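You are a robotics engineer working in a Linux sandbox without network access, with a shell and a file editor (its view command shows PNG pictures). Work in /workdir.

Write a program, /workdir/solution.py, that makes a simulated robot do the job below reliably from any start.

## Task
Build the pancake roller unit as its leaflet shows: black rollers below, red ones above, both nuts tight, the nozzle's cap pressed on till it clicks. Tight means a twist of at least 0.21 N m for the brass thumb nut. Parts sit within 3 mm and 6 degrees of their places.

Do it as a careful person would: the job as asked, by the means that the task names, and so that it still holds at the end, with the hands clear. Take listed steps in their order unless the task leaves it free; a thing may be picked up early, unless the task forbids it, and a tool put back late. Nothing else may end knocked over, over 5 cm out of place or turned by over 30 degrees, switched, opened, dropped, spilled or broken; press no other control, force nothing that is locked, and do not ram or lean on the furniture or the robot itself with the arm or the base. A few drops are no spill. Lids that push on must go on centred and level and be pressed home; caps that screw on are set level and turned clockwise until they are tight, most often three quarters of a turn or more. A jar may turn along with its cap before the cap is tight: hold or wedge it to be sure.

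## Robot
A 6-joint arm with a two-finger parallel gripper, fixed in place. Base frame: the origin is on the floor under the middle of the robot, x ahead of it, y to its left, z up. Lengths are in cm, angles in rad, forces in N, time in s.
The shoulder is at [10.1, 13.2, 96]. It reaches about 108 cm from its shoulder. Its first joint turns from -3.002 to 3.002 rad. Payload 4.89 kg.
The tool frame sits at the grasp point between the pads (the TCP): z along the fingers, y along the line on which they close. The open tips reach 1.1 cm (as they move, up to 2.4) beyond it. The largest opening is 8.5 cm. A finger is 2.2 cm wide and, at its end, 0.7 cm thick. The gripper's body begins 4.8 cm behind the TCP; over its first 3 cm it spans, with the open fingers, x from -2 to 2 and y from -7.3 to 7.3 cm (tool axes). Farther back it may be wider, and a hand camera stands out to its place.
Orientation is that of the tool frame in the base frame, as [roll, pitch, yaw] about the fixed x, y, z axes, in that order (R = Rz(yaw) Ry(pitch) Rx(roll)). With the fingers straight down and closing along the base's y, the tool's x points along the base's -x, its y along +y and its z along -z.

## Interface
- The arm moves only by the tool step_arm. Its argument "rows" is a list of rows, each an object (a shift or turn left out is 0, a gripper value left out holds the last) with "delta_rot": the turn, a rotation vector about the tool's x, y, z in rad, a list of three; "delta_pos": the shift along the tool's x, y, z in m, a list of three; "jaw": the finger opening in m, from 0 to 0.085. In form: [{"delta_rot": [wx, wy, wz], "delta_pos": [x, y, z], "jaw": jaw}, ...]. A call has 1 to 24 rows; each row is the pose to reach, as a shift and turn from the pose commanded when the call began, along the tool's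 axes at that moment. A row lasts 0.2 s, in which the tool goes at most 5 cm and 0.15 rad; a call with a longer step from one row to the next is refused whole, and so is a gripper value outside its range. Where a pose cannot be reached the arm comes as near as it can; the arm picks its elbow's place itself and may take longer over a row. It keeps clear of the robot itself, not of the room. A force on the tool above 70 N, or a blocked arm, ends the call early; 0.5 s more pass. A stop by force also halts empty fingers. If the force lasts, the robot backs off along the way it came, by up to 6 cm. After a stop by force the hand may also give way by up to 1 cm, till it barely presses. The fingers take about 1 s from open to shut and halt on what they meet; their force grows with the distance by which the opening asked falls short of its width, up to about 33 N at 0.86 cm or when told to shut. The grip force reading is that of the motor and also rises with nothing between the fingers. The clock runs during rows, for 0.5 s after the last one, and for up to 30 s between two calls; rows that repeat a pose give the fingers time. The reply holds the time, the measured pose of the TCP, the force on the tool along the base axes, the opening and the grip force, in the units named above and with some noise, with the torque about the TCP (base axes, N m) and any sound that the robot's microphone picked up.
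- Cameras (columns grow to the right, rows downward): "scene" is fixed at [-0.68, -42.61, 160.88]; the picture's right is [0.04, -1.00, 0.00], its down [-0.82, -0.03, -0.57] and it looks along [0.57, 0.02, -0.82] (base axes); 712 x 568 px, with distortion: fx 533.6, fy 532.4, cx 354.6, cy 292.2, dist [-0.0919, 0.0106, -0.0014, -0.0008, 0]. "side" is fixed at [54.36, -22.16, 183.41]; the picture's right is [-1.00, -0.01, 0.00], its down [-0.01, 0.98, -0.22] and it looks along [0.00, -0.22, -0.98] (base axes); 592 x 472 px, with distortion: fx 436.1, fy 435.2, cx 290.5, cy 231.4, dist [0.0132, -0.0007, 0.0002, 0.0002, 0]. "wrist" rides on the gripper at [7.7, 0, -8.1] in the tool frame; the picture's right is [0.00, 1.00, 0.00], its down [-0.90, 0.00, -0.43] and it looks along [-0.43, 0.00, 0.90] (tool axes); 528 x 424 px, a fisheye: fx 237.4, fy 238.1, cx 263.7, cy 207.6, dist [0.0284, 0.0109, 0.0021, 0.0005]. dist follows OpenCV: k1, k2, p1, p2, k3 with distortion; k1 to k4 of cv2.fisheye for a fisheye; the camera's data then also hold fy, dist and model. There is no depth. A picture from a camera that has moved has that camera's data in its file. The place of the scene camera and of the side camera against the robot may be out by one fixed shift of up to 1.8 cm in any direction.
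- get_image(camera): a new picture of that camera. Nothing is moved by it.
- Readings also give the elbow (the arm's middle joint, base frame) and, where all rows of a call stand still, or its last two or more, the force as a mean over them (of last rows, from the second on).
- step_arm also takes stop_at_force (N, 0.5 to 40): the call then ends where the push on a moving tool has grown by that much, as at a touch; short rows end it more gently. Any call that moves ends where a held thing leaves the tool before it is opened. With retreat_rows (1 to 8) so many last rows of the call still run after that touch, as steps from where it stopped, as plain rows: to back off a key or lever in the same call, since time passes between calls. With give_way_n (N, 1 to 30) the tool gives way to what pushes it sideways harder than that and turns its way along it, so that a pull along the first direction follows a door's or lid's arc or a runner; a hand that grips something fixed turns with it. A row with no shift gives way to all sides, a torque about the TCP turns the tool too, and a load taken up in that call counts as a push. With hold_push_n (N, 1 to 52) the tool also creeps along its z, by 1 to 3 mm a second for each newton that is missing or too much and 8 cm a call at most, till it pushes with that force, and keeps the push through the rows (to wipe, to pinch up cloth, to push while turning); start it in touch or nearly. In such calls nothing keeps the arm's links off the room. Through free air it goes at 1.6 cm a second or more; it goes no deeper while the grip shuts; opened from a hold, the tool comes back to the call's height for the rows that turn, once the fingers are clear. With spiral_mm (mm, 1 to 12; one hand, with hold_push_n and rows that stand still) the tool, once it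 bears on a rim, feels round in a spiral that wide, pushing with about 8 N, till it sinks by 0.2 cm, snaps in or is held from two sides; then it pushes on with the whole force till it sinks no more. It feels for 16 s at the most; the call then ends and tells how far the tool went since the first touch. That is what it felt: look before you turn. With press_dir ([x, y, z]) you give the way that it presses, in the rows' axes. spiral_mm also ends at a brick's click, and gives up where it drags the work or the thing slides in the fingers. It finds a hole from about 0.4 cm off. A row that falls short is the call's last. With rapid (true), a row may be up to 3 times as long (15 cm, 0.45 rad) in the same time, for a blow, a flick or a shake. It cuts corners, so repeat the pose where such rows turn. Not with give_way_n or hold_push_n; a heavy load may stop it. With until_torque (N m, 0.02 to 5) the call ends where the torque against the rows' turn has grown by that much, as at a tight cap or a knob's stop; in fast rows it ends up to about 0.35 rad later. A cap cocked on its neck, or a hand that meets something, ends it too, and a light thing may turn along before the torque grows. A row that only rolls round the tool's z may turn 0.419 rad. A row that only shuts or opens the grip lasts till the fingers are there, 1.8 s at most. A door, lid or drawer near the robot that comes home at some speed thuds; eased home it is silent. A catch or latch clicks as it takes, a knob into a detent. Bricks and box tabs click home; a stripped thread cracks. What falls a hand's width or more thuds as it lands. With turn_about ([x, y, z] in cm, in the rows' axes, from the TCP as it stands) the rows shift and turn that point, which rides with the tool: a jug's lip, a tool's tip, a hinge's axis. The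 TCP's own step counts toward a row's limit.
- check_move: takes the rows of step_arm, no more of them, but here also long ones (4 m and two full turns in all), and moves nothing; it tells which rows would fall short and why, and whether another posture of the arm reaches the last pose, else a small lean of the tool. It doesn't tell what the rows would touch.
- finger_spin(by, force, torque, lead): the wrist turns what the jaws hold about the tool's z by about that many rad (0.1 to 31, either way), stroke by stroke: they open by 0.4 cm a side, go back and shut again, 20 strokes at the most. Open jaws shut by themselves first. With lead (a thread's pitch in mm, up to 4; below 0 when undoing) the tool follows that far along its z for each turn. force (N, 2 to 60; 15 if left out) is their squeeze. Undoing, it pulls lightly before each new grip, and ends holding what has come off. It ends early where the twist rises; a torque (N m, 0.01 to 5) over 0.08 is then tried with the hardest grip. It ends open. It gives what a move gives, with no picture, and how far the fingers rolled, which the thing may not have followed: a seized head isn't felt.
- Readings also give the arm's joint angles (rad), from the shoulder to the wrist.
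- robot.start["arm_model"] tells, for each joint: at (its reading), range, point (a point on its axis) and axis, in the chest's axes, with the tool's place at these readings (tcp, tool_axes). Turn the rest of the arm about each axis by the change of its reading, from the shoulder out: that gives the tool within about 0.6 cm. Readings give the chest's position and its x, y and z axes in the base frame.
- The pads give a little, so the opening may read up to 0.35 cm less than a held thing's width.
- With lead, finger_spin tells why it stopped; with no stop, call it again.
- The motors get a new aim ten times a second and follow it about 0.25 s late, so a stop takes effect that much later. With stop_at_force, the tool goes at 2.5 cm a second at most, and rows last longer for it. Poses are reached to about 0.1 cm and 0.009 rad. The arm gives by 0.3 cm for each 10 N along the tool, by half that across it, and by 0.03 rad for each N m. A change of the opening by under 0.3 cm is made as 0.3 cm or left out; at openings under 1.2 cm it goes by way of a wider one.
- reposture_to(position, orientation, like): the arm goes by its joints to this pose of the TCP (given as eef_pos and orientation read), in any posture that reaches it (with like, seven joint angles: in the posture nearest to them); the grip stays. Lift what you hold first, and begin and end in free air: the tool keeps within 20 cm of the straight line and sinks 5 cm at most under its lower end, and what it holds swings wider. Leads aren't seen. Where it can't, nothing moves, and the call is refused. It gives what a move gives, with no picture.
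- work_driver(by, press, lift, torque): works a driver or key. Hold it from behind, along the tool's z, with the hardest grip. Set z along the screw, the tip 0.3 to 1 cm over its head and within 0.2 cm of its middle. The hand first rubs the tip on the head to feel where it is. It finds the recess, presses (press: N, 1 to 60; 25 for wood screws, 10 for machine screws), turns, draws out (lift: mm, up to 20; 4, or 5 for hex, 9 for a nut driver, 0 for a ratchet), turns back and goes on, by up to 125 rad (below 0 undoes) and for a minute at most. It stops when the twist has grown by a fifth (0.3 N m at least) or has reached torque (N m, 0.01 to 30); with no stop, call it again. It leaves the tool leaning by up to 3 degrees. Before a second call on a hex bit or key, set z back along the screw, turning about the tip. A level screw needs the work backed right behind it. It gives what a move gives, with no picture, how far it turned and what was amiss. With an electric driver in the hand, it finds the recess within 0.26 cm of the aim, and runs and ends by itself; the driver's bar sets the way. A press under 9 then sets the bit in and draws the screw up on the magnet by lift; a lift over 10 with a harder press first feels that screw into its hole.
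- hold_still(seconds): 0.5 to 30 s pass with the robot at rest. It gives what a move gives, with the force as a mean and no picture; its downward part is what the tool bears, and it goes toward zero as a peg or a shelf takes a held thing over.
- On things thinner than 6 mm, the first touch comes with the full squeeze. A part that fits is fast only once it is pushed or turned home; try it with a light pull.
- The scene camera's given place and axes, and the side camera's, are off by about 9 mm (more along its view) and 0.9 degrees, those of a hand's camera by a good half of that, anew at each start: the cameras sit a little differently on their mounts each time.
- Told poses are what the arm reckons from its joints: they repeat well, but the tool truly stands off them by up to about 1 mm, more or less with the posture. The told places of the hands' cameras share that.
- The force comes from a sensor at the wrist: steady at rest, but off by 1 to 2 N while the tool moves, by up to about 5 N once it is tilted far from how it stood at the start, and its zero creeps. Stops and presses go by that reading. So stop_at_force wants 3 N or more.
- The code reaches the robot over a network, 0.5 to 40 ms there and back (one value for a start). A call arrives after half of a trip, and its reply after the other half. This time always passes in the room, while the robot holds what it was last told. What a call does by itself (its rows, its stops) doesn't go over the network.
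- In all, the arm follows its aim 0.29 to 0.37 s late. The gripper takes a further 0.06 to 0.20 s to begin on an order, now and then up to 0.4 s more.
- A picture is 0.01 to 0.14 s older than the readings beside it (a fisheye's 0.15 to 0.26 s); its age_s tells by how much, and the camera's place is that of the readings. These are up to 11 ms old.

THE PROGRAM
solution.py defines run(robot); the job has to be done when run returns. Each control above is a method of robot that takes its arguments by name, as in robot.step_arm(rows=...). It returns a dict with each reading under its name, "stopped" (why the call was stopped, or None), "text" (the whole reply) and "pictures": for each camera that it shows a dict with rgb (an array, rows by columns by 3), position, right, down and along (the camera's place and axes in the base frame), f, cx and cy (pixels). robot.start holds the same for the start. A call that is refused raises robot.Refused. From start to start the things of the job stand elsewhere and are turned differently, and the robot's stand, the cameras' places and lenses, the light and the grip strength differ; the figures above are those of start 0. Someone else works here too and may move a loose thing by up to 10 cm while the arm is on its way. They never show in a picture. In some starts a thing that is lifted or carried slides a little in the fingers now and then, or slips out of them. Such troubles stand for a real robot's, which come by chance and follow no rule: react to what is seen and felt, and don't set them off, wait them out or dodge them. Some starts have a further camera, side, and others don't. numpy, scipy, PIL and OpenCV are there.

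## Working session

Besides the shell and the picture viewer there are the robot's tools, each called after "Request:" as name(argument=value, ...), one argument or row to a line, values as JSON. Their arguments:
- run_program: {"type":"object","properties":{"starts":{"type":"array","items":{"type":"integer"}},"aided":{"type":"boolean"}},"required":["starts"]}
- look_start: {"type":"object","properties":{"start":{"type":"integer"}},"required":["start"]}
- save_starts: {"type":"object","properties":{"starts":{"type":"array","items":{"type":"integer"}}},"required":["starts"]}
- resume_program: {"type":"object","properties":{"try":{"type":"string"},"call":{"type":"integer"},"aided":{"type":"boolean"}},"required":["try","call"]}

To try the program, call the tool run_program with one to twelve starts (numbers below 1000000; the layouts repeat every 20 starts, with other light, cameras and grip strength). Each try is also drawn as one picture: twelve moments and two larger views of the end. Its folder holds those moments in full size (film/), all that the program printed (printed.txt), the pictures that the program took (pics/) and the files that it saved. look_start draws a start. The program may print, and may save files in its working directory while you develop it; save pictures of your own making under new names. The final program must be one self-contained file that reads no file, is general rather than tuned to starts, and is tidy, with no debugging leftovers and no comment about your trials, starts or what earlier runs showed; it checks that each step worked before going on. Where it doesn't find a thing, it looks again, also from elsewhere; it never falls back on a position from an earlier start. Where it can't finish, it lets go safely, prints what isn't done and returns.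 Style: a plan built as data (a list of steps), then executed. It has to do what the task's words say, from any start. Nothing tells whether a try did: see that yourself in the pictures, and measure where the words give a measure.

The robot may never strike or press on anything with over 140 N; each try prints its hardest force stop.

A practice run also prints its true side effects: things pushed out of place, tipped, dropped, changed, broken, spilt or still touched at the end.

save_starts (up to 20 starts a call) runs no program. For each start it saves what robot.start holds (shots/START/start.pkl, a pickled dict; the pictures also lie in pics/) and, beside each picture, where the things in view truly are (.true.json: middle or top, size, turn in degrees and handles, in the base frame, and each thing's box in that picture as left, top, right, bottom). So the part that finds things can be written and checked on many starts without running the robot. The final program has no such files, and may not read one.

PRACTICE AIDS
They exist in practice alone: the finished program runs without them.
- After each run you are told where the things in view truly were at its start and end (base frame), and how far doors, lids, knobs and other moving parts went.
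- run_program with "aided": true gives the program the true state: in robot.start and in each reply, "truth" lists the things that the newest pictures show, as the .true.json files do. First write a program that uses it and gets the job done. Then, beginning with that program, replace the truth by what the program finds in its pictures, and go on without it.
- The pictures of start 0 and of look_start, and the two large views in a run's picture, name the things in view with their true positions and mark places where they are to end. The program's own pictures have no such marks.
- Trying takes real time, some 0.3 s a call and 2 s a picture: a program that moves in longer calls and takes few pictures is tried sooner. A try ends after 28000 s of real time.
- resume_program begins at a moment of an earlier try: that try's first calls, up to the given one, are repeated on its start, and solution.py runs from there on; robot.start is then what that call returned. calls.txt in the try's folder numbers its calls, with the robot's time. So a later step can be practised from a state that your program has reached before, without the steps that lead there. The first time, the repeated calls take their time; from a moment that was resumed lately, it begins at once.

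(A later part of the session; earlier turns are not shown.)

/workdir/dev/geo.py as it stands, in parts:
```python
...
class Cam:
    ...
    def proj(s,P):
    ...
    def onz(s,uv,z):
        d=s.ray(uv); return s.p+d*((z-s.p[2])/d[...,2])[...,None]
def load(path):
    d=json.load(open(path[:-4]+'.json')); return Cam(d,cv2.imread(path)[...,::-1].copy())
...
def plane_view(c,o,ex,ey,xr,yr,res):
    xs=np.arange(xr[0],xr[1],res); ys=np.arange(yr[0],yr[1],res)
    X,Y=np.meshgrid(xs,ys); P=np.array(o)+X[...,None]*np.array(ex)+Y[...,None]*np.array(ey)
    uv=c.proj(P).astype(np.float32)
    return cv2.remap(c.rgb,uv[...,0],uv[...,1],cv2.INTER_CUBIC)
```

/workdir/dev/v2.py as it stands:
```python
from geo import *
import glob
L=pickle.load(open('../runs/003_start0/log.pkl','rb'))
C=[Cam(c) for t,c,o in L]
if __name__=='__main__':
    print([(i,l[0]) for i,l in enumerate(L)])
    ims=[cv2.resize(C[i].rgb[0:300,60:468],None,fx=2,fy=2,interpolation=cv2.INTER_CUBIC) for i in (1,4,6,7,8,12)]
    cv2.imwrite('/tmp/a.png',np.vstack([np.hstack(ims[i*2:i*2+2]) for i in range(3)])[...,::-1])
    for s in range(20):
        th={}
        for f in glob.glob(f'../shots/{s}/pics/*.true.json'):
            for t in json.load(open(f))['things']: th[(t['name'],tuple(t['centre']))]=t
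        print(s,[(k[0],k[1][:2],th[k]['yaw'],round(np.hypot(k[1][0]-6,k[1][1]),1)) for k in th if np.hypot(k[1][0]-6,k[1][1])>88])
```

View /tmp/a.png

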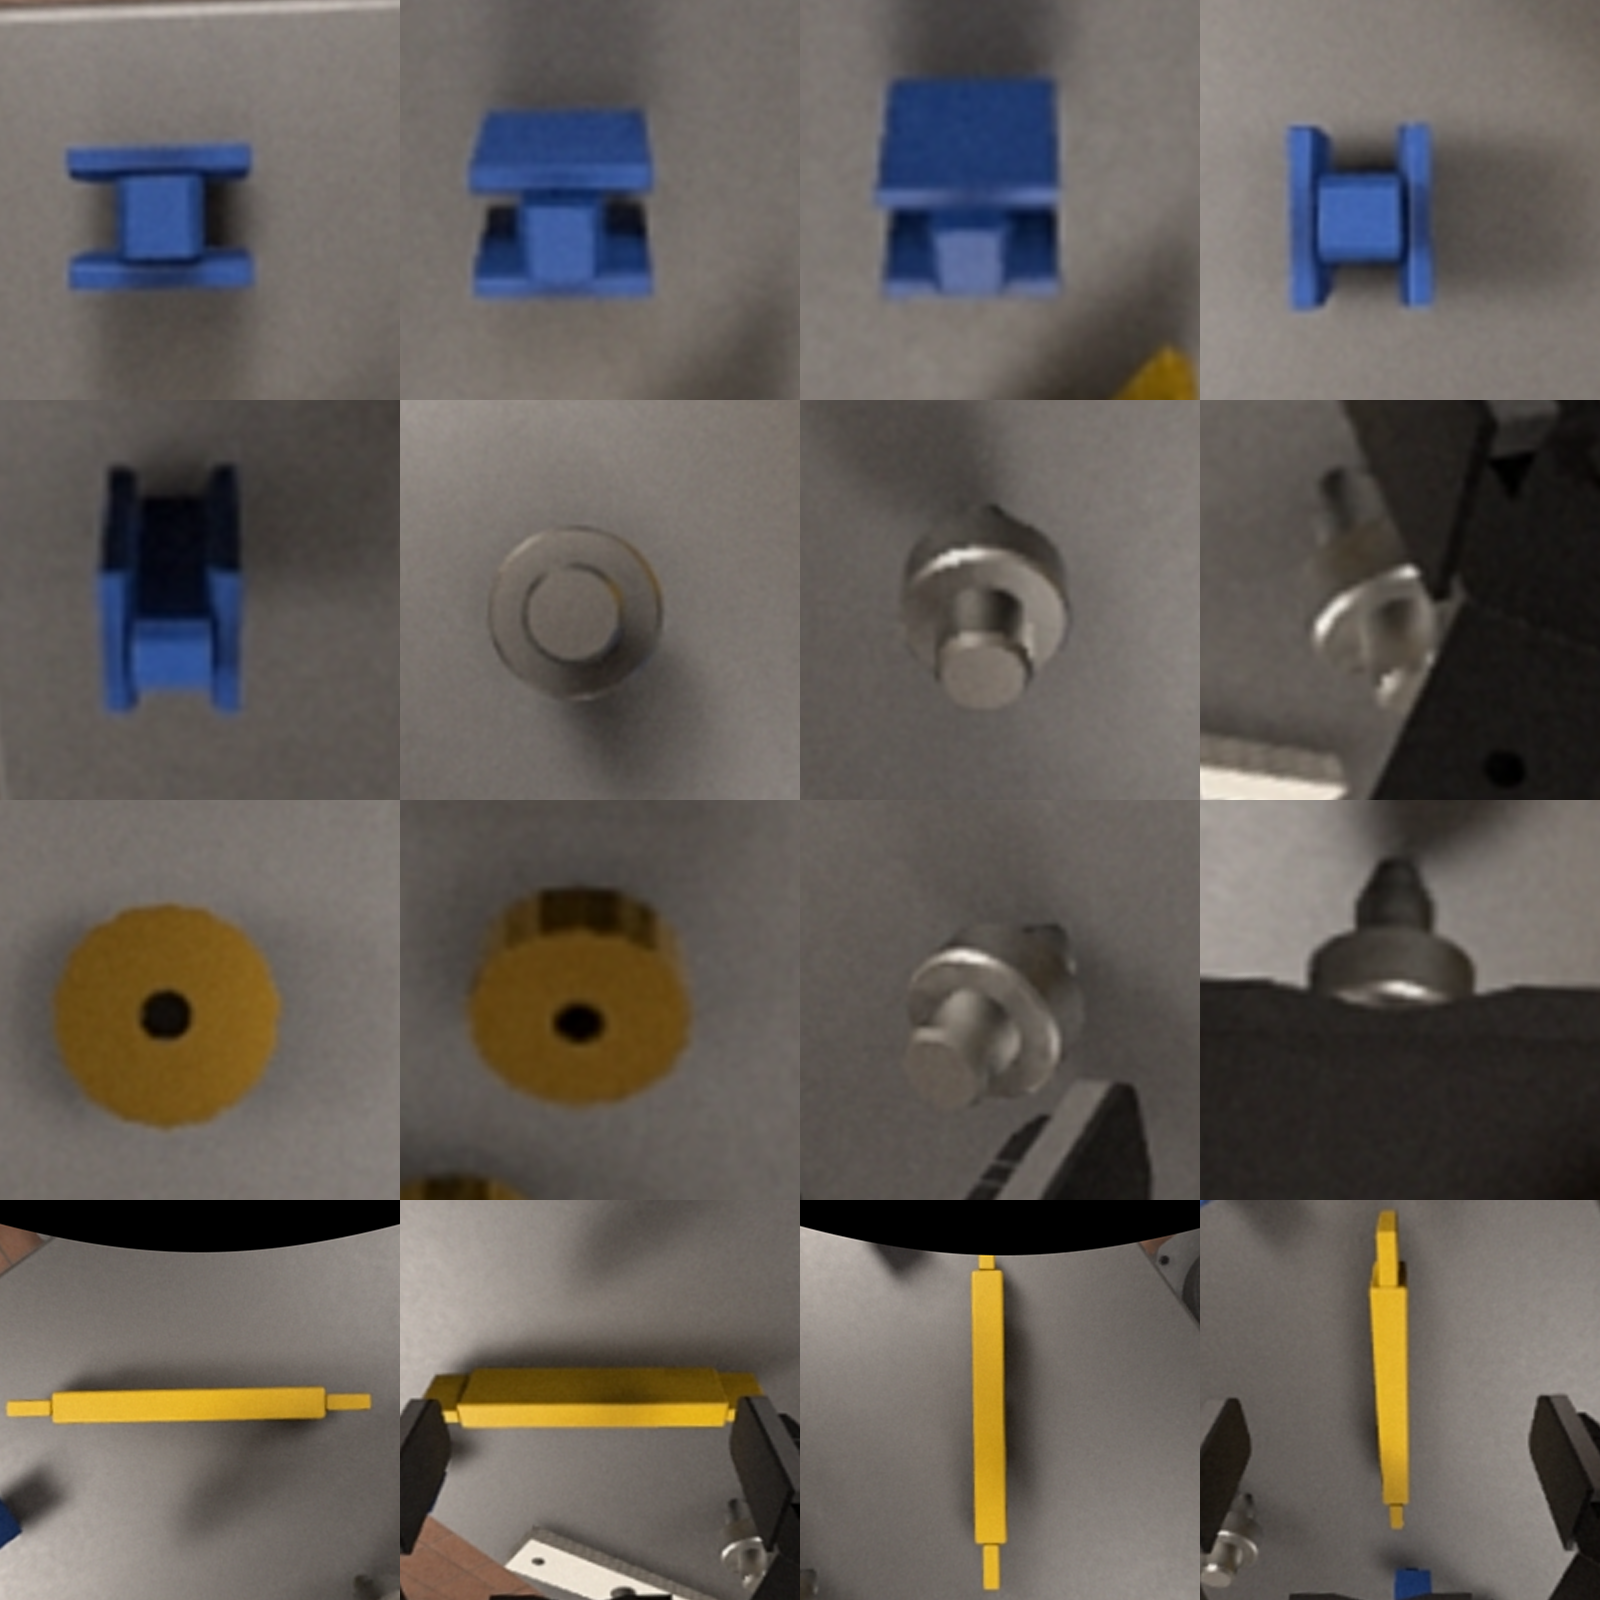

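View /tmp/b.png

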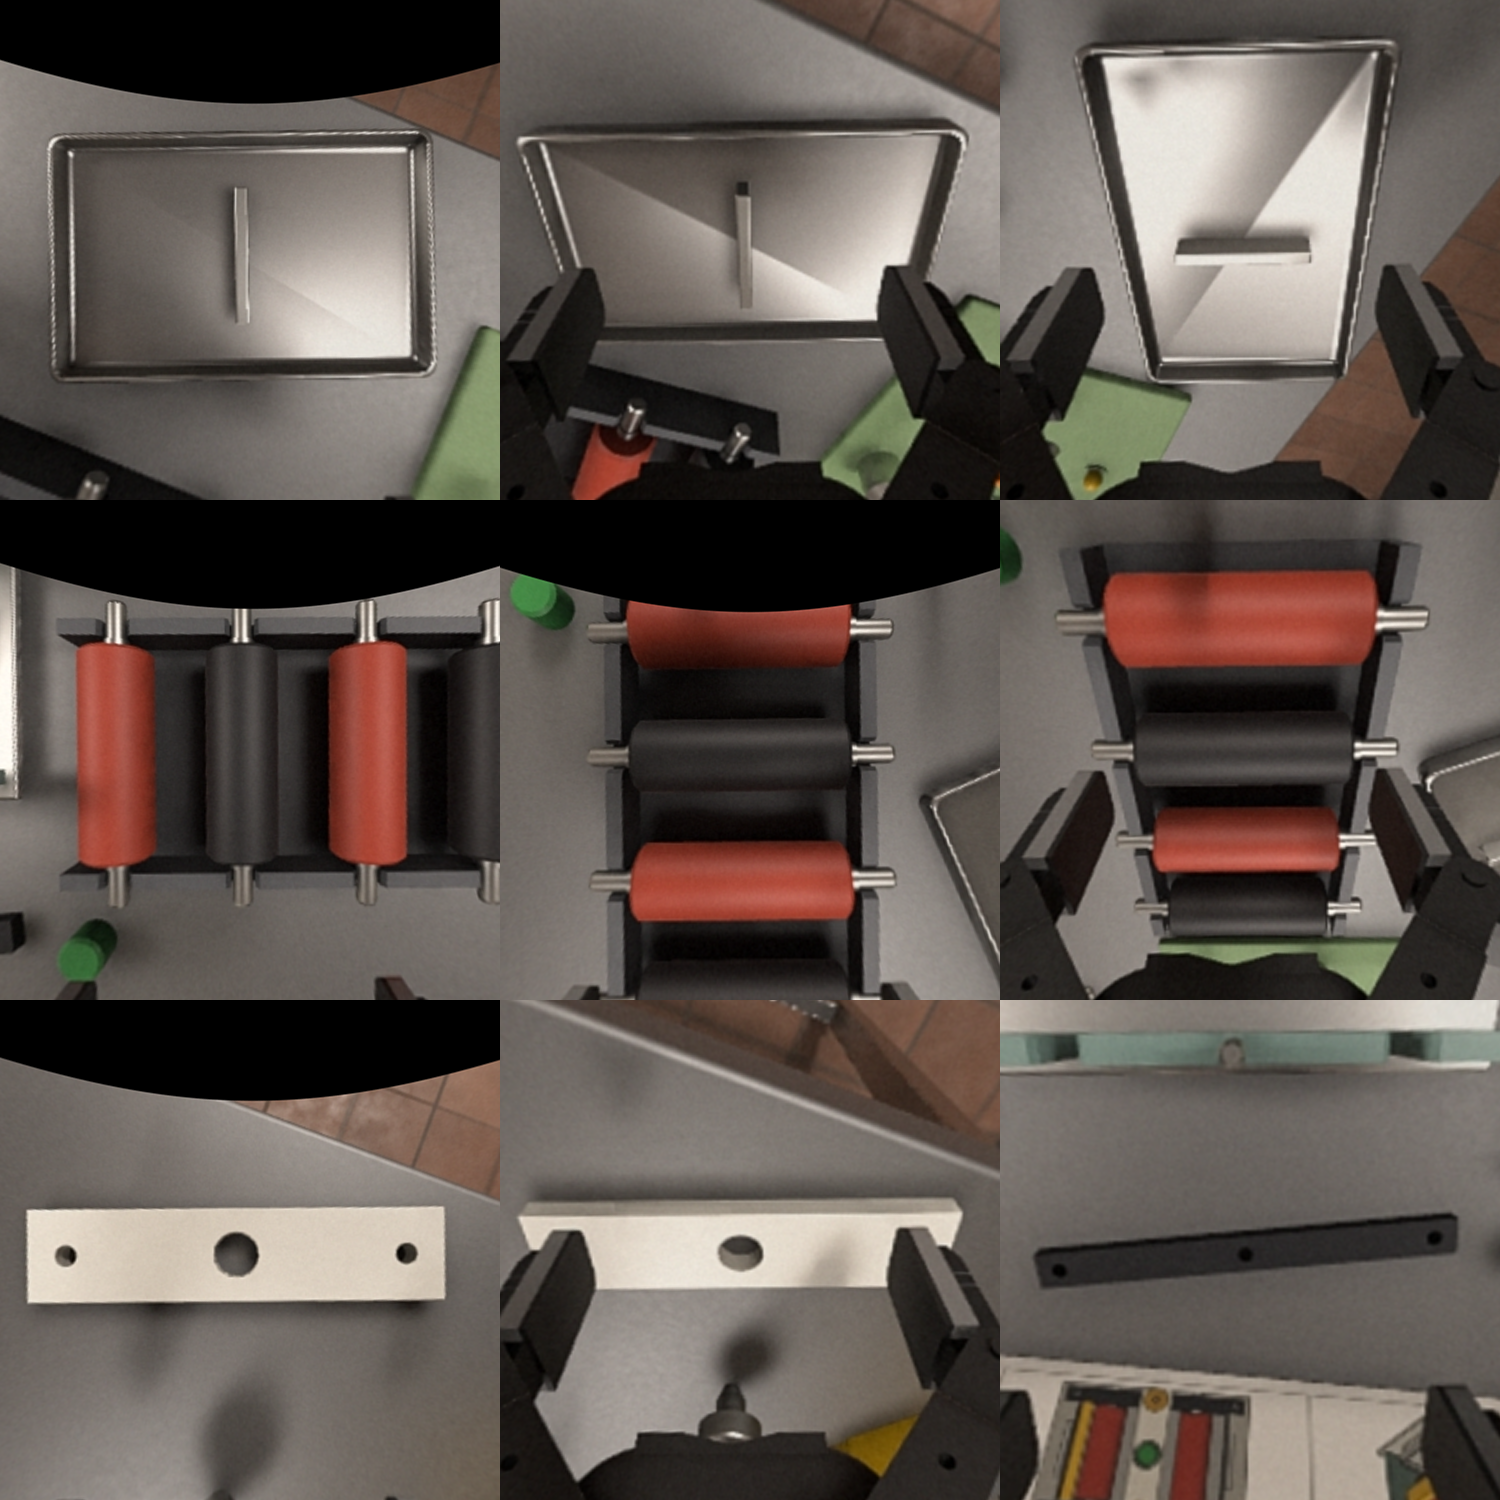

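```bash
mkdir -p /workdir/src; cd /workdir/src; cat > a_geom.py <<'E'
"""Builds the pancake roller unit in the order of its leaflet.

Lengths are in cm, angles in rad, poses are 4 x 4 matrices in the base frame.
Parts are found by colour and outline, then measured by fitting their edges in
pictures of the hand camera, whose mount is calibrated on the way.
"""
from dataclasses import dataclass, field

import cv2
import numpy as np
from scipy.spatial.transform import Rotation

X, Y, Z = np.eye(3)


# ---------------------------------------------------------------- geometry

def pose(p=(0, 0, 0), yaw=0.0, rotvec=None):
    T = np.eye(4)
    T[:3, :3] = Rotation.from_rotvec(yaw * Z if rotvec is None else rotvec).as_matrix()
    T[:3, 3] = p
    return T


def shifted(T, by):
    """The pose T moved along the base axes."""
    return pose(by) @ T


def inv(T):
    return np.linalg.inv(T)


def apply(T, points):
    return np.asarray(points, float) @ T[:3, :3].T + T[:3, 3]


def rotvec_of(R):
    return Rotation.from_matrix(R[:3, :3]).as_rotvec()


def yaw_of(T):
    return np.arctan2(T[1, 0], T[0, 0])


def wrap(angle, period=2 * np.pi):
    return (angle + period / 2) % period - period / 2


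def norm(v):
    return np.linalg.norm(v, axis=-1)


def unit(v):
    return v / (norm(v)[..., None] + 1e-12)


def heading(yaw):
    return np.array([np.cos(yaw), np.sin(yaw), 0.0])


def hand_pose(p, yaw, pitch=0.0):
    """Fingers down with the camera's side towards yaw; pitch raises that side."""
    return pose(p, yaw) @ pose(rotvec=np.pi * X) @ pose(rotvec=pitch * Y)

E
cat > b_shape.py <<'E'

# ------------------------------------------------------------------ shapes

class Shape:
    """Convex solids that hide and collide, and the edges that a picture shows."""

    def __init__(self, spacing=0.4):
        self.spacing = spacing
        self.solids = []
        self.corners = []
        self.cones = []
        self.edges = np.zeros((0, 4, 3))

    def _edge(self, points, tangent, normal_a, normal_b):
        rows = np.stack(np.broadcast_arrays(points, tangent, normal_a, normal_b), 1)
        self.edges = np.concatenate([self.edges, rows])

    def line(self, a, b, normal_a, normal_b):
        a, b = np.array(a, float), np.array(b, float)
        count = max(1, int(norm(b - a) / self.spacing))
        steps = (np.arange(count)[:, None] + 1.0) / (count + 1)
        self._edge(a + steps * (b - a), unit(b - a), normal_a, normal_b)
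        return self

    def outline(self, polygon, axes, low, high):
        """Edges of an anticlockwise polygon in axes[:2], drawn out along axes[2]."""
        u, v, w = axes
        points = np.array(polygon, float) @ np.array([u, v])
        sides = unit(np.roll(points, -1, 0) - points)
        normals = np.cross(sides, np.cross(u, v))
        for i, a in enumerate(points):
            b = points[(i + 1) % len(points)]
            self.line(a + low * w, b + low * w, normals[i], -w)
            self.line(a + high * w, b + high * w, normals[i], w)
            if sides[i] @ sides[i - 1] < 0.6:
                self.line(a + low * w, a + high * w, normals[i], normals[i - 1])
        return self

    def prism(self, polygon, axes, low, high, edges=True):
        u, v, w = axes
        points = np.array(polygon, float) @ np.array([u, v])
        normals = np.cross(unit(np.roll(points, -1, 0) - points), np.cross(u, v))
        self.solids.append((np.vstack([normals, w, -w]),
                            np.r_[(normals * points).sum(1), high, -low]))
        self.corners.append(np.vstack([points + low * w, points + high * w]))
        return self.outline(polygon, axes, low, high) if edges else self

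    def box(self, xs, ys, zs, edges=True):
        polygon = [(xs[0], ys[0]), (xs[1], ys[0]), (xs[1], ys[1]), (xs[0], ys[1])]
        return self.prism(polygon, (X, Y, Z), *zs, edges=edges)

    def circle(self, centre, radius, face=Z, hole=False):
        count = max(12, int(2 * np.pi * radius / self.spacing))
        angles = 2 * np.pi * (np.arange(count)[:, None] + 0.5) / count
        out = np.cos(angles) * X + np.sin(angles) * np.cross(face, X)
        self._edge(np.array(centre) + radius * out, np.cross(face, out), face,
                   face if hole else out)
        return self

    def cylinder(self, centre, radius, span, axis=Z, rims=(True, True)):
        centre, side = np.array(centre, float), np.cross(axis, X)
        angles = np.arange(12) * np.pi / 6
        ring = radius * np.c_[np.cos(angles), np.sin(angles)] + [centre @ X, centre @ side]
        self.prism(ring, (X, side, axis), *span, edges=False)
        self.cones.append((centre + span[0] * axis, centre + span[1] * axis, radius))
        for end, face, shown in zip(span, (-axis, axis), rims):
            if shown:
                self.circle(centre + end * axis, radius, face)
        return self

    def samples(self, eye):
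        """Edge points that face the eye, their directions, and their outward sides."""
        points, tangents, a, b = self.edges.transpose(1, 0, 2)
        sight = unit(eye - points)
        face_a, face_b = (a * sight).sum(1), (b * sight).sum(1)
        keep = np.maximum(face_a, face_b) > 0.05
        rim = np.minimum(face_a, face_b) < 0.05
        found = [(points[keep], tangents[keep], ((a + b) * rim[:, None])[keep])]
        for start, end, radius in self.cones:
            axis = unit(end - start)
            across = (eye - start) - axis * ((eye - start) @ axis)
            if norm(across) < 1.3 * radius:
                continue
            near = radius / norm(across)
            count = max(2, int(norm(end - start) / self.spacing))
            along = start + (np.arange(count)[:, None] + 1.0) / (count + 1) * (end - start)
            for sign in (-1, 1):
                out = near * unit(across) + sign * np.sqrt(1 - near ** 2) * np.cross(axis, unit(across))
                found.append((along + radius * out, np.tile(axis, (count, 1)), np.tile(out, (count, 1))))
        return [np.concatenate(column) for column in zip(*found)]

    def hides(self, eye, points, margin):
        """Which points lie behind the solids, grown by margin, as seen from the eye."""
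        hidden = np.zeros(len(points), bool)
        for normals, offsets in self.solids:
            slope = (points - eye) @ normals.T
            room = offsets + margin - normals @ eye
            reach = room / np.where(np.abs(slope) < 1e-9, 1e-9, slope)
            enter = np.where(slope < 0, reach, 0).max(1)
            leave = np.where(slope >= 0, reach, 1).min(1)
            hidden |= enter < np.minimum(leave, 1)
        return hidden

    def distance(self, points):
        """About how far each point lies outside the solids."""
        gaps = [(points @ normals.T - offsets).max(1) for normals, offsets in self.solids]
        return np.min(gaps, 0)

E
cd ../dev; cat > cal0.py <<'E'
from v2 import *
from scipy.optimize import least_squares
# dark holes in bright parts as calibration points
pts={'nut':(61.5,-24.4,75.6),'b0':(40.2,-71.6,75)}
n2=C[1].onz(np.array([605/2+60,105/2]),75.6); pts['nut2']=n2
cap=C[4].onz(np.array([(1461-816)/2+60,392/2]),76); print('cap',cap,'nut2',n2)
obs=[]
for k in ('nut','nut2'):
    P=np.array(pts[k])
    for i,c in enumerate(C):
        uv=c.proj(P); d=P-c.p
        if not(20<uv[0]<508 and 15<uv[1]<240) or -d[2]/np.linalg.norm(d)<0.7: continue
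        v=plane_view(c,P,[1,0,0],[0,1,0],(-2.5,2.5),(-2.5,2.5),0.04).astype(float)
        m=((v[...,0]-v[...,2])/(v.sum(-1)+30)>0.13).astype(np.uint8)
        n,lab,st,ce=cv2.connectedComponentsWithStats(1-m)
        for j in range(1,n):
            if 40<st[j,4]<400 and np.hypot(*(ce[j]-62))<30:
                g=v[...,0]; mm=cv2.dilate((lab==j).astype(np.uint8),np.ones((11,11)))>0
                ring=(cv2.dilate(mm.astype(np.uint8),np.ones((5,5)))>0)&~mm
                w=np.clip((np.median(g[ring])*0.9-g)/(np.median(g[ring])*.5),0,1)*mm
                yy,xx=np.mgrid[:g.shape[0],:g.shape[1]]
                q=P+[(w*xx).sum()/w.sum()*.04-2.5,(w*yy).sum()/w.sum()*.04-2.5,0]
                obs.append((k,i,c.proj(q)))
print(len(obs),[(o[0],o[1]) for o in obs])
import copy
def fix(c,m):
    d=copy.copy(c); d.p=c.p+c.R@m[:3]; d.R=c.R@Rot.from_rotvec(m[3:6]).as_matrix(); return d
def res(x):
    P={'nut':[x[6],x[7],75.6],'nut2':[x[8],x[9],75.6]}
    return np.concatenate([fix(C[i],x).proj(P[k])-uv for k,i,uv in obs])
r=least_squares(res,np.r_[np.zeros(6),61.5,-24.4,n2[:2]],loss='soft_l1',f_scale=.3)
print(r.x.round(4),r.fun.reshape(-1,2).round(2).tolist())
np.save('m0.npy',r.x[:6])
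E
python3 cal0.py
```

```text
cap [ 85.18454777 -46.34096172  76.        ] nut2 [ 63.27024957 -30.03076106  75.6       ]
2 [('nut', 37), ('nut', 38)]
[ 6.00000e-04  1.71000e-02 -5.49900e-01 -2.02000e-02  2.45000e-02
  2.68000e-02  6.16559e+01 -2.45549e+01  6.32702e+01 -3.00308e+01] [[0.0, 0.0], [-0.0, -0.0]]
```

```bash
cd /workdir/src; cat > d_view.py <<'E'

# ---------------------------------------------------------------- pictures

class View:
    """A picture with its lens, its told pose and the correction of its mount."""

    def __init__(self, picture, mount=None):
        self.rgb = np.asarray(picture["rgb"])[..., :3].astype(np.float32)
        axes = np.array([picture["right"], picture["down"], picture["along"]], float).T
        self.told = pose(picture["position"], rotvec=rotvec_of(axes))
        self.mount = np.eye(4) if mount is None else mount
        self.focal = np.array([picture["f"], picture.get("fy", picture["f"])])
        self.centre = np.array([picture["cx"], picture["cy"]])
        self.dist = np.array(picture.get("dist", np.zeros(5)), float)
        self.fisheye = picture.get("model") == "fisheye"
        self.size = np.array(self.rgb.shape[1::-1])
        self.blockers = []

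    @property
    def pose(self):
        return self.told @ self.mount

    @property
    def eye(self):
        return self.pose[:3, 3]

    def project(self, points):
        x, y, z = np.moveaxis((points - self.eye) @ self.pose[:3, :3], -1, 0)
        if self.fisheye:
            r = np.hypot(x, y) + 1e-9
            angle = np.arctan2(r, z)
            scale = angle * np.polyval(np.r_[self.dist[3::-1], 1], angle ** 2) / r
            flat = x * scale, y * scale
        else:
            z = np.maximum(z, 1e-3)
            x, y = np.clip(x / z, -1.3, 1.3), np.clip(y / z, -1.3, 1.3)
            k1, k2, p1, p2, k3 = self.dist
            r2 = x * x + y * y
            scale = np.polyval([k3, k2, k1, 1], r2)
            flat = (x * scale + 2 * p1 * x * y + p2 * (r2 + 2 * x * x),
                    y * scale + 2 * p2 * x * y + p1 * (r2 + 2 * y * y))
        return np.stack(flat, -1) * self.focal + self.centre

    def shows(self, points, border=4):
        """Which points lie inside the picture."""
        pixels = self.project(points)
        inside = ((pixels > border) & (pixels < self.size - 1 - border)).all(-1)
        if self.fisheye:
            inside &= norm(pixels - self.centre) < 0.5 * self.size[0] - border
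        return inside

    def sees(self, points, others=()):
        """Which points lie inside the picture and are hidden by nothing known."""
        seen = self.shows(points)
        for shape, T, margin in self.blockers + list(others):
            back = inv(T)
            seen[seen] = ~shape.hides(apply(back, self.eye), apply(back, points[seen]), margin)
        return seen

    def sample(self, pixels, image=None):
        pixels = pixels.astype(np.float32)
        return cv2.remap(self.rgb if image is None else image, pixels[..., 0], pixels[..., 1],
                         cv2.INTER_LINEAR, borderMode=cv2.BORDER_REPLICATE)


# ------------------------------------------------------------ edge fitting

STEP = 0.5


class Edges:
    """Contrast along the normals of a shape's edges in one view."""

    def __init__(self, view, shape, T, reach, others=()):
        points, tangents, outward = shape.samples(apply(inv(T), view.eye))
        points, tangents, outward = apply(T, points), tangents @ T[:3, :3].T, outward @ T[:3, :3].T
        seen = view.sees(points, [(shape, T, -0.03), *others])
        self.view, self.points, self.count = view, points[seen], int(seen.sum())
        self.offsets = np.arange(-reach - STEP, reach + 1.5 * STEP, STEP)
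        if not self.count:
            return
        pixels = view.project(self.points)
        slopes = np.stack([(view.project(self.points + 0.01 * e) - pixels) / 0.01 for e in (X, Y, Z)], -1)
        along = unit(np.einsum("nij,nj->ni", slopes, tangents[seen]))
        normal = np.c_[along[:, 1], -along[:, 0]]
        self.gain = np.einsum("ni,nij->nj", normal, slopes)
        side = np.sign((self.gain * outward[seen]).sum(1))
        self.rim = side != 0
        side[~self.rim] = 1
        normal, self.gain = normal * side[:, None], self.gain * side[:, None]
        steps = np.arange(-reach - 2 * STEP, reach + 2.5 * STEP, STEP)
        lines = pixels[:, None] + steps[:, None] * normal[:, None]
        self.colours = sum(view.sample(lines + k * along[:, None]) for k in (-1, 0, 1)) / 3
        level = np.sqrt(self.colours + 20) * 20
        self.contrast = norm(level[:, 2:] - level[:, :-2]) / np.sqrt(3)

    def peaks(self, spread):
        """The offset of the likeliest edge on each normal, and how much it counts."""
        c, rows = self.contrast, np.arange(self.count)
        crest = (c[:, 1:-1] >= c[:, :-2]) & (c[:, 1:-1] > c[:, 2:])
        worth = crest * np.sqrt(c[:, 1:-1]) * np.exp(-0.5 * (self.offsets[1:-1] / spread) ** 2)
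        i = worth.argmax(1) + 1
        left, top, right = c[rows, i - 1], c[rows, i], c[rows, i + 1]
        fine = 0.5 * (left - right) / np.minimum(left - 2 * top + right, -1e-6)
        weight = np.clip((top - 2.5) / 6, 0, 1) * (worth.max(1) > 0)
        return self.offsets[i] + STEP * np.clip(fine, -1, 1), weight

    def by_body(self, T):
        """Pixels per shift and turn of the body, along its own axes."""
        R = T[:3, :3]
        return np.hstack([self.gain @ R, np.cross(self.points - T[:3, 3], self.gain) @ R])

    def by_mount(self):
        return -self.by_body(self.view.pose)


def nudge(T, twist):
    return T @ pose(twist[:3], rotvec=twist[3:])

E
cd ../dev; cat > lib.py <<'E'
import glob,pickle,json,os
src=''.join(open(f).read() for f in sorted(glob.glob('/workdir/src/[a-z]_*.py')))
exec(compile(src,'solution','exec'))
def ortho(v,T,xr,yr,res,axes=(X,Y),img=None):
    xs=np.arange(xr[0],xr[1],res)+res/2; ys=np.arange(yr[1],yr[0],-res)-res/2
    A,B=np.meshgrid(xs,ys); P=apply(T,A[...,None]*axes[0]+B[...,None]*axes[1])
    uv=v.project(P).astype(np.float32)
    return np.clip(cv2.remap(v.rgb if img is None else img,uv[...,0],uv[...,1],cv2.INTER_CUBIC),0,255).astype(np.uint8)
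def grid(im,xr,yr,res,step=1.0):
    im=im.copy()
    for x in np.arange(np.ceil(xr[0]/step)*step,xr[1],step):
        for y in np.arange(np.ceil(yr[0]/step)*step,yr[1],step):
            cv2.circle(im,(int((x-xr[0])/res),int((yr[1]-y)/res)),1,(255,0,255),-1)
        cv2.putText(im,f'{x:g}',(int((x-xr[0])/res)-6,10),0,0.35,(255,255,0))
    for y in np.arange(np.ceil(yr[0]/step)*step,yr[1],step): cv2.putText(im,f'{y:g}',(0,int((yr[1]-y)/res)+4),0,0.35,(255,255,0))
    return im
def save(name,rows):
    rows=[np.hstack([np.pad(i,((0,max(j.shape[0] for j in r)-i.shape[0]),(0,0),(0,0))) for i in r]) for r in rows]
    w=max(r.shape[1] for r in rows)
    cv2.imwrite(name,np.vstack([np.pad(r,((0,0),(0,w-r.shape[1]),(0,0))) for r in rows])[...,::-1].astype(np.uint8))
def overlay(v,items,k=3,pad=12,gain=1.0):
    pts=[]
    for shape,T in items:
        e=Edges(v,shape,T,2,[(s,t,0.0) for s,t in items if s is not shape or t is not T])
        if e.count: pts.append(v.project(e.points))
    if not pts: return np.zeros((10,10,3),np.uint8)
    pts=np.vstack(pts); lo=np.maximum(pts.min(0)-pad,0).astype(int); hi=np.minimum(pts.max(0)+pad,v.size).astype(int)
    im=np.clip(gain*cv2.resize(v.rgb[lo[1]:hi[1],lo[0]:hi[0]],None,fx=k,fy=k,interpolation=cv2.INTER_CUBIC),0,255).astype(np.uint8)
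    for p in pts: cv2.circle(im,tuple((((p-lo+.5)*k-.5)*16).astype(int)),16,(255,0,255),-1,cv2.LINE_AA,4)
    return im
def gfit(build,x0,obs,sig,M,free_mount=True,sched=(6,4,3,2,1.5,1.2,1,1),verbose=True):
    """build(x)-> dict name:(shape,T); obs: list (name,view). dims+poses by finite differences"""
    x=np.array(x0,float); sig=np.array(sig,float)
    for spread in sched:
        B=build(x); Bs=[]
        for j in range(len(x)):
            d=x.copy(); d[j]+=1e-6; Bs.append(build(d))
        J=[];r=[];w=[];per=[]
        for name,v in obs:
            sh,T=B[name][:2]
            if len(B[name])>2: T=v.hand@T
            e=Edges(v,sh,T,max(2,2*spread))
            if not e.count: continue
            m,ww=e.peaks(spread)
            eye=apply(inv(T),v.eye); P0=apply(T,sh.samples(eye)[0])
            idx=np.array([np.argmin(norm(P0-p)) for p in e.points])
            cols=[]
            for b in Bs:
                T1=b[name][1] if len(b[name])==2 else v.hand@b[name][1]
                P1=apply(T1,b[name][0].samples(apply(inv(T1),v.eye))[0])
                cols.append(((P1[idx]-P0[idx])*e.gain).sum(1)/1e-6 if len(P1)==len(P0) else np.zeros(e.count))
            J.append(np.c_[np.array(cols).T,e.by_mount()*free_mount]); r.append(m); w.append(ww)
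            per.append((name,round(float(np.median(np.abs(m[ww>.5]))),2) if (ww>.5).any() else None))
        J=np.vstack(J);r=np.concatenate(r);w=np.concatenate(w); d=np.zeros(J.shape[1])
        for _ in range(6):
            W=w/(1+((r-J@d)/(0.4*spread))**2)**2
            pr=1/np.r_[sig,[.5]*3,[.02]*3]**2
            d=np.linalg.solve(J.T@(W[:,None]*J)+np.diag(pr),J.T@(W*r))
        x+=d[:-6]; M[:]=nudge(M,d[-6:])
    if verbose: print(per); print('mount',M[:3,3].round(3),rotvec_of(M).round(4))
    return x
E
cat > cal1.py <<'E'
from lib import *
L=pickle.load(open('../runs/003_start0/log.pkl','rb'))
M=np.eye(4); V=[View(c,M) for t,c,o in L]
def build(x):
    br=Shape().box((-1.7,1.7),(-7.6,7.6),(0,1)).circle((0,0,1),x[11],hole=True).circle((0,x[12],1),x[13],hole=True).circle((0,-x[12],1),x[13],hole=True)
    wi=Shape().box((-.6,.6),(-x[14],x[14]),(0,x[15]))
    nut=Shape(.3).cylinder((0,0,0),1.4,(0,1.6)).circle((0,0,1.6),x[16],hole=True)
    return dict(br=(br,pose((x[0],x[1],74),x[2])),wi=(wi,pose((x[3],x[4],74),x[5])),n1=(nut,pose((x[6],x[7],74))),n2=(nut,pose((x[8],x[9],74))))
if __name__=='__main__':
    x0=[40.2,-71.6,np.radians(66),35.8,-56.4,np.radians(100),61.5,-24.4,63.3,-30,0,.8,6.2,.4,5.2,2.7,.3]
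    obs=[('br',V[i]) for i in (31,32,28,29)]+[('wi',V[i]) for i in (22,23,25,26,27)]+[(n,V[i]) for n in('n1','n2') for i in (37,38,0,1,6,7,12,14)]
    x=gfit(build,x0,obs,[1]*11+[1e-4]*6,M,sched=(12,10,8,6,5,4,3,2))
    x=gfit(build,x,obs,[1]*17,M,sched=(2,1.5,1,1,1))
    print(x.round(3),np.degrees(x[[2,5]])); np.save('M0.npy',M)
    B=build(x); ims=[overlay(v,[B[n]],2) for n,v in obs]
    save('/tmp/a.png',[ims[:3],ims[3:9],ims[9:]])
E
python3 cal1.py
```

```text
[('br', 0.23), ('br', 0.31), ('br', 0.21), ('br', 0.15), ('wi', 0.26), ('wi', 0.56), ('wi', 0.22), ('wi', 0.2), ('wi', 0.36), ('n1', 0.54), ('n1', 0.36), ('n1', 0.58), ('n1', 0.42), ('n1', 0.58), ('n1', 0.21), ('n1', 0.31), ('n1', 0.37), ('n2', 0.38), ('n2', 0.37), ('n2', 0.46), ('n2', 0.25), ('n2', 0.53), ('n2', 0.45), ('n2', 0.4), ('n2', 0.4)]
mount [ 0.504  0.117 -0.658] [ 0.0016 -0.0088  0.0116]
[('br', 0.15), ('br', 0.25), ('br', 0.16), ('br', 0.09), ('wi', 0.22), ('wi', 0.39), ('wi', 0.15), ('wi', 0.16), ('wi', 0.36), ('n1', 0.56), ('n1', 0.42), ('n1', 0.46), ('n1', 0.22), ('n1', 0.61), ('n1', 0.15), ('n1', 0.21), ('n1', 0.26), ('n2', 0.33), ('n2', 0.44), ('n2', 0.41), ('n2', 0.15), ('n2', 0.51), ('n2', 0.41), ('n2', 0.35), ('n2', 0.34)]
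mount [ 0.485  0.127 -0.639] [ 0.0023 -0.0084  0.0126]
[ 40.224 -71.643   1.147  35.877 -56.378   1.747  61.521 -24.369  63.658
 -29.313   0.      0.811   6.205   0.371   5.24    2.56    0.277] [ 65.73836566 100.11574928]
```

View /tmp/a.png

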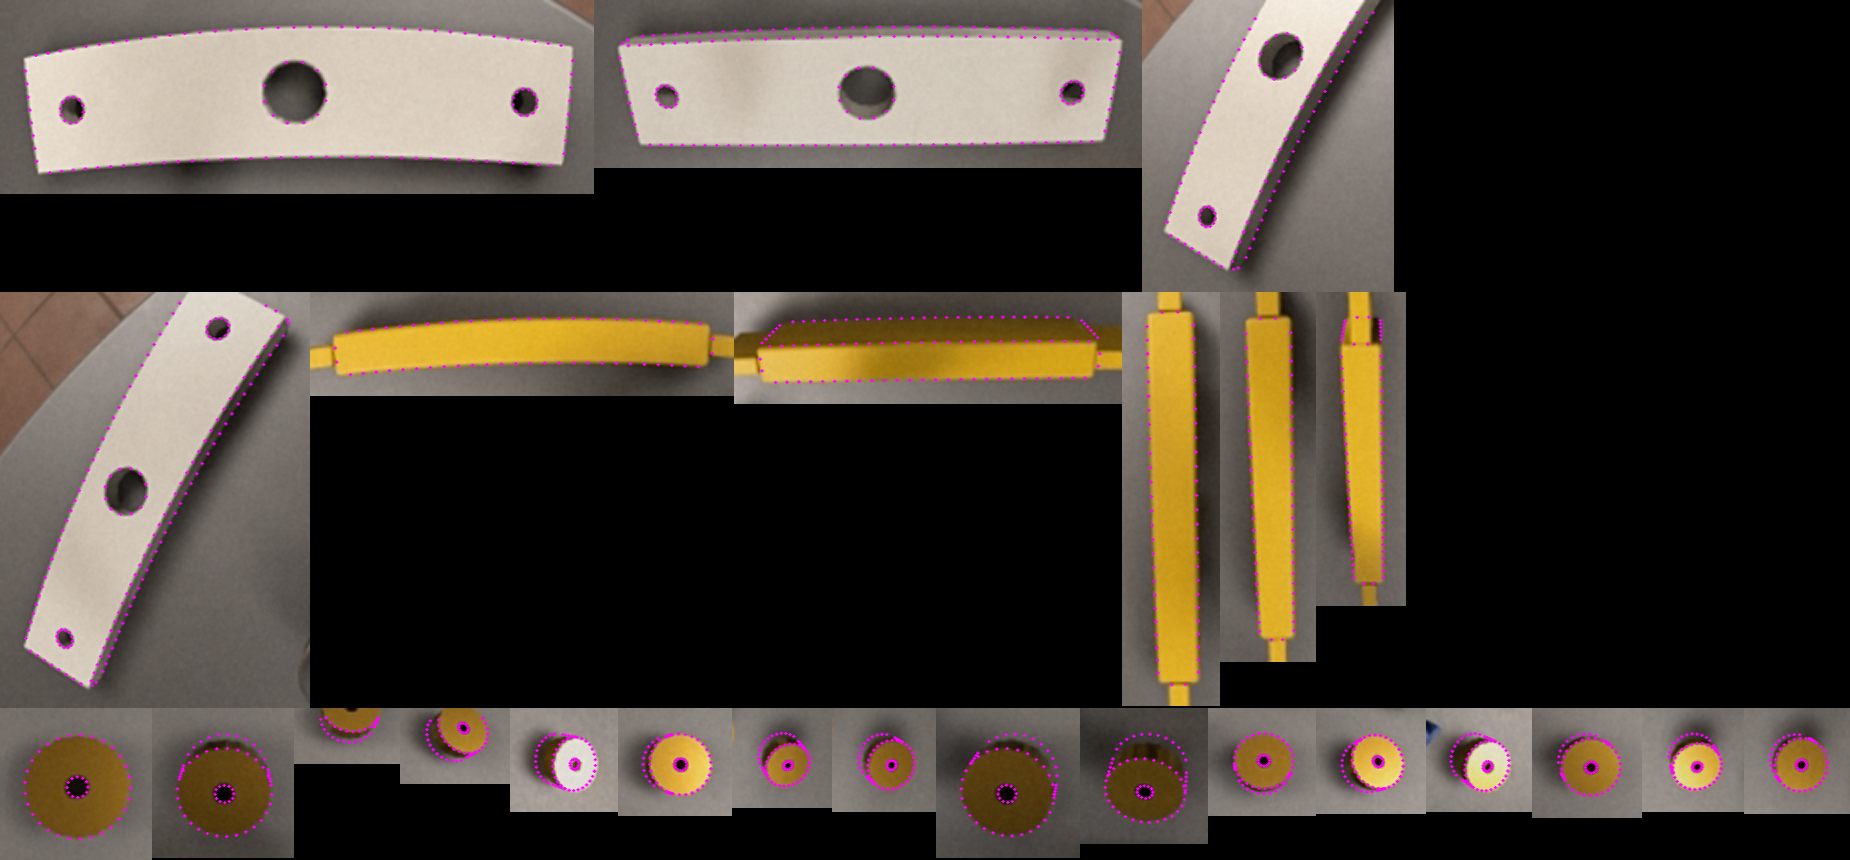

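```bash
cd /workdir/dev; cat > cal2.py <<'E'
from lib import *
L=pickle.load(open('../runs/003_start0/log.pkl','rb'))
M=np.load('M0.npy'); V=[View(c,M) for t,c,o in L]
F=pose((64.7,-44.9,74),np.radians(-135))
xr,yr,res=(-11.5,11.5),(-1,14),1/70
g=lambda a:np.clip(255*(a/255.)**.6,0,255).astype(np.uint8)
a=grid(g(ortho(V[1],F@pose((0,5.7,0)),xr,(3,14),res,(X,Z))),xr,(3,14),res)
b=grid(g(ortho(V[6],F@pose((0,-6.7,0)),xr,yr,res,(X,Z))),xr,yr,res)
save('/tmp/a.png',[[a],[b]])
E
python3 cal2.py
```

```text
(no output)
```

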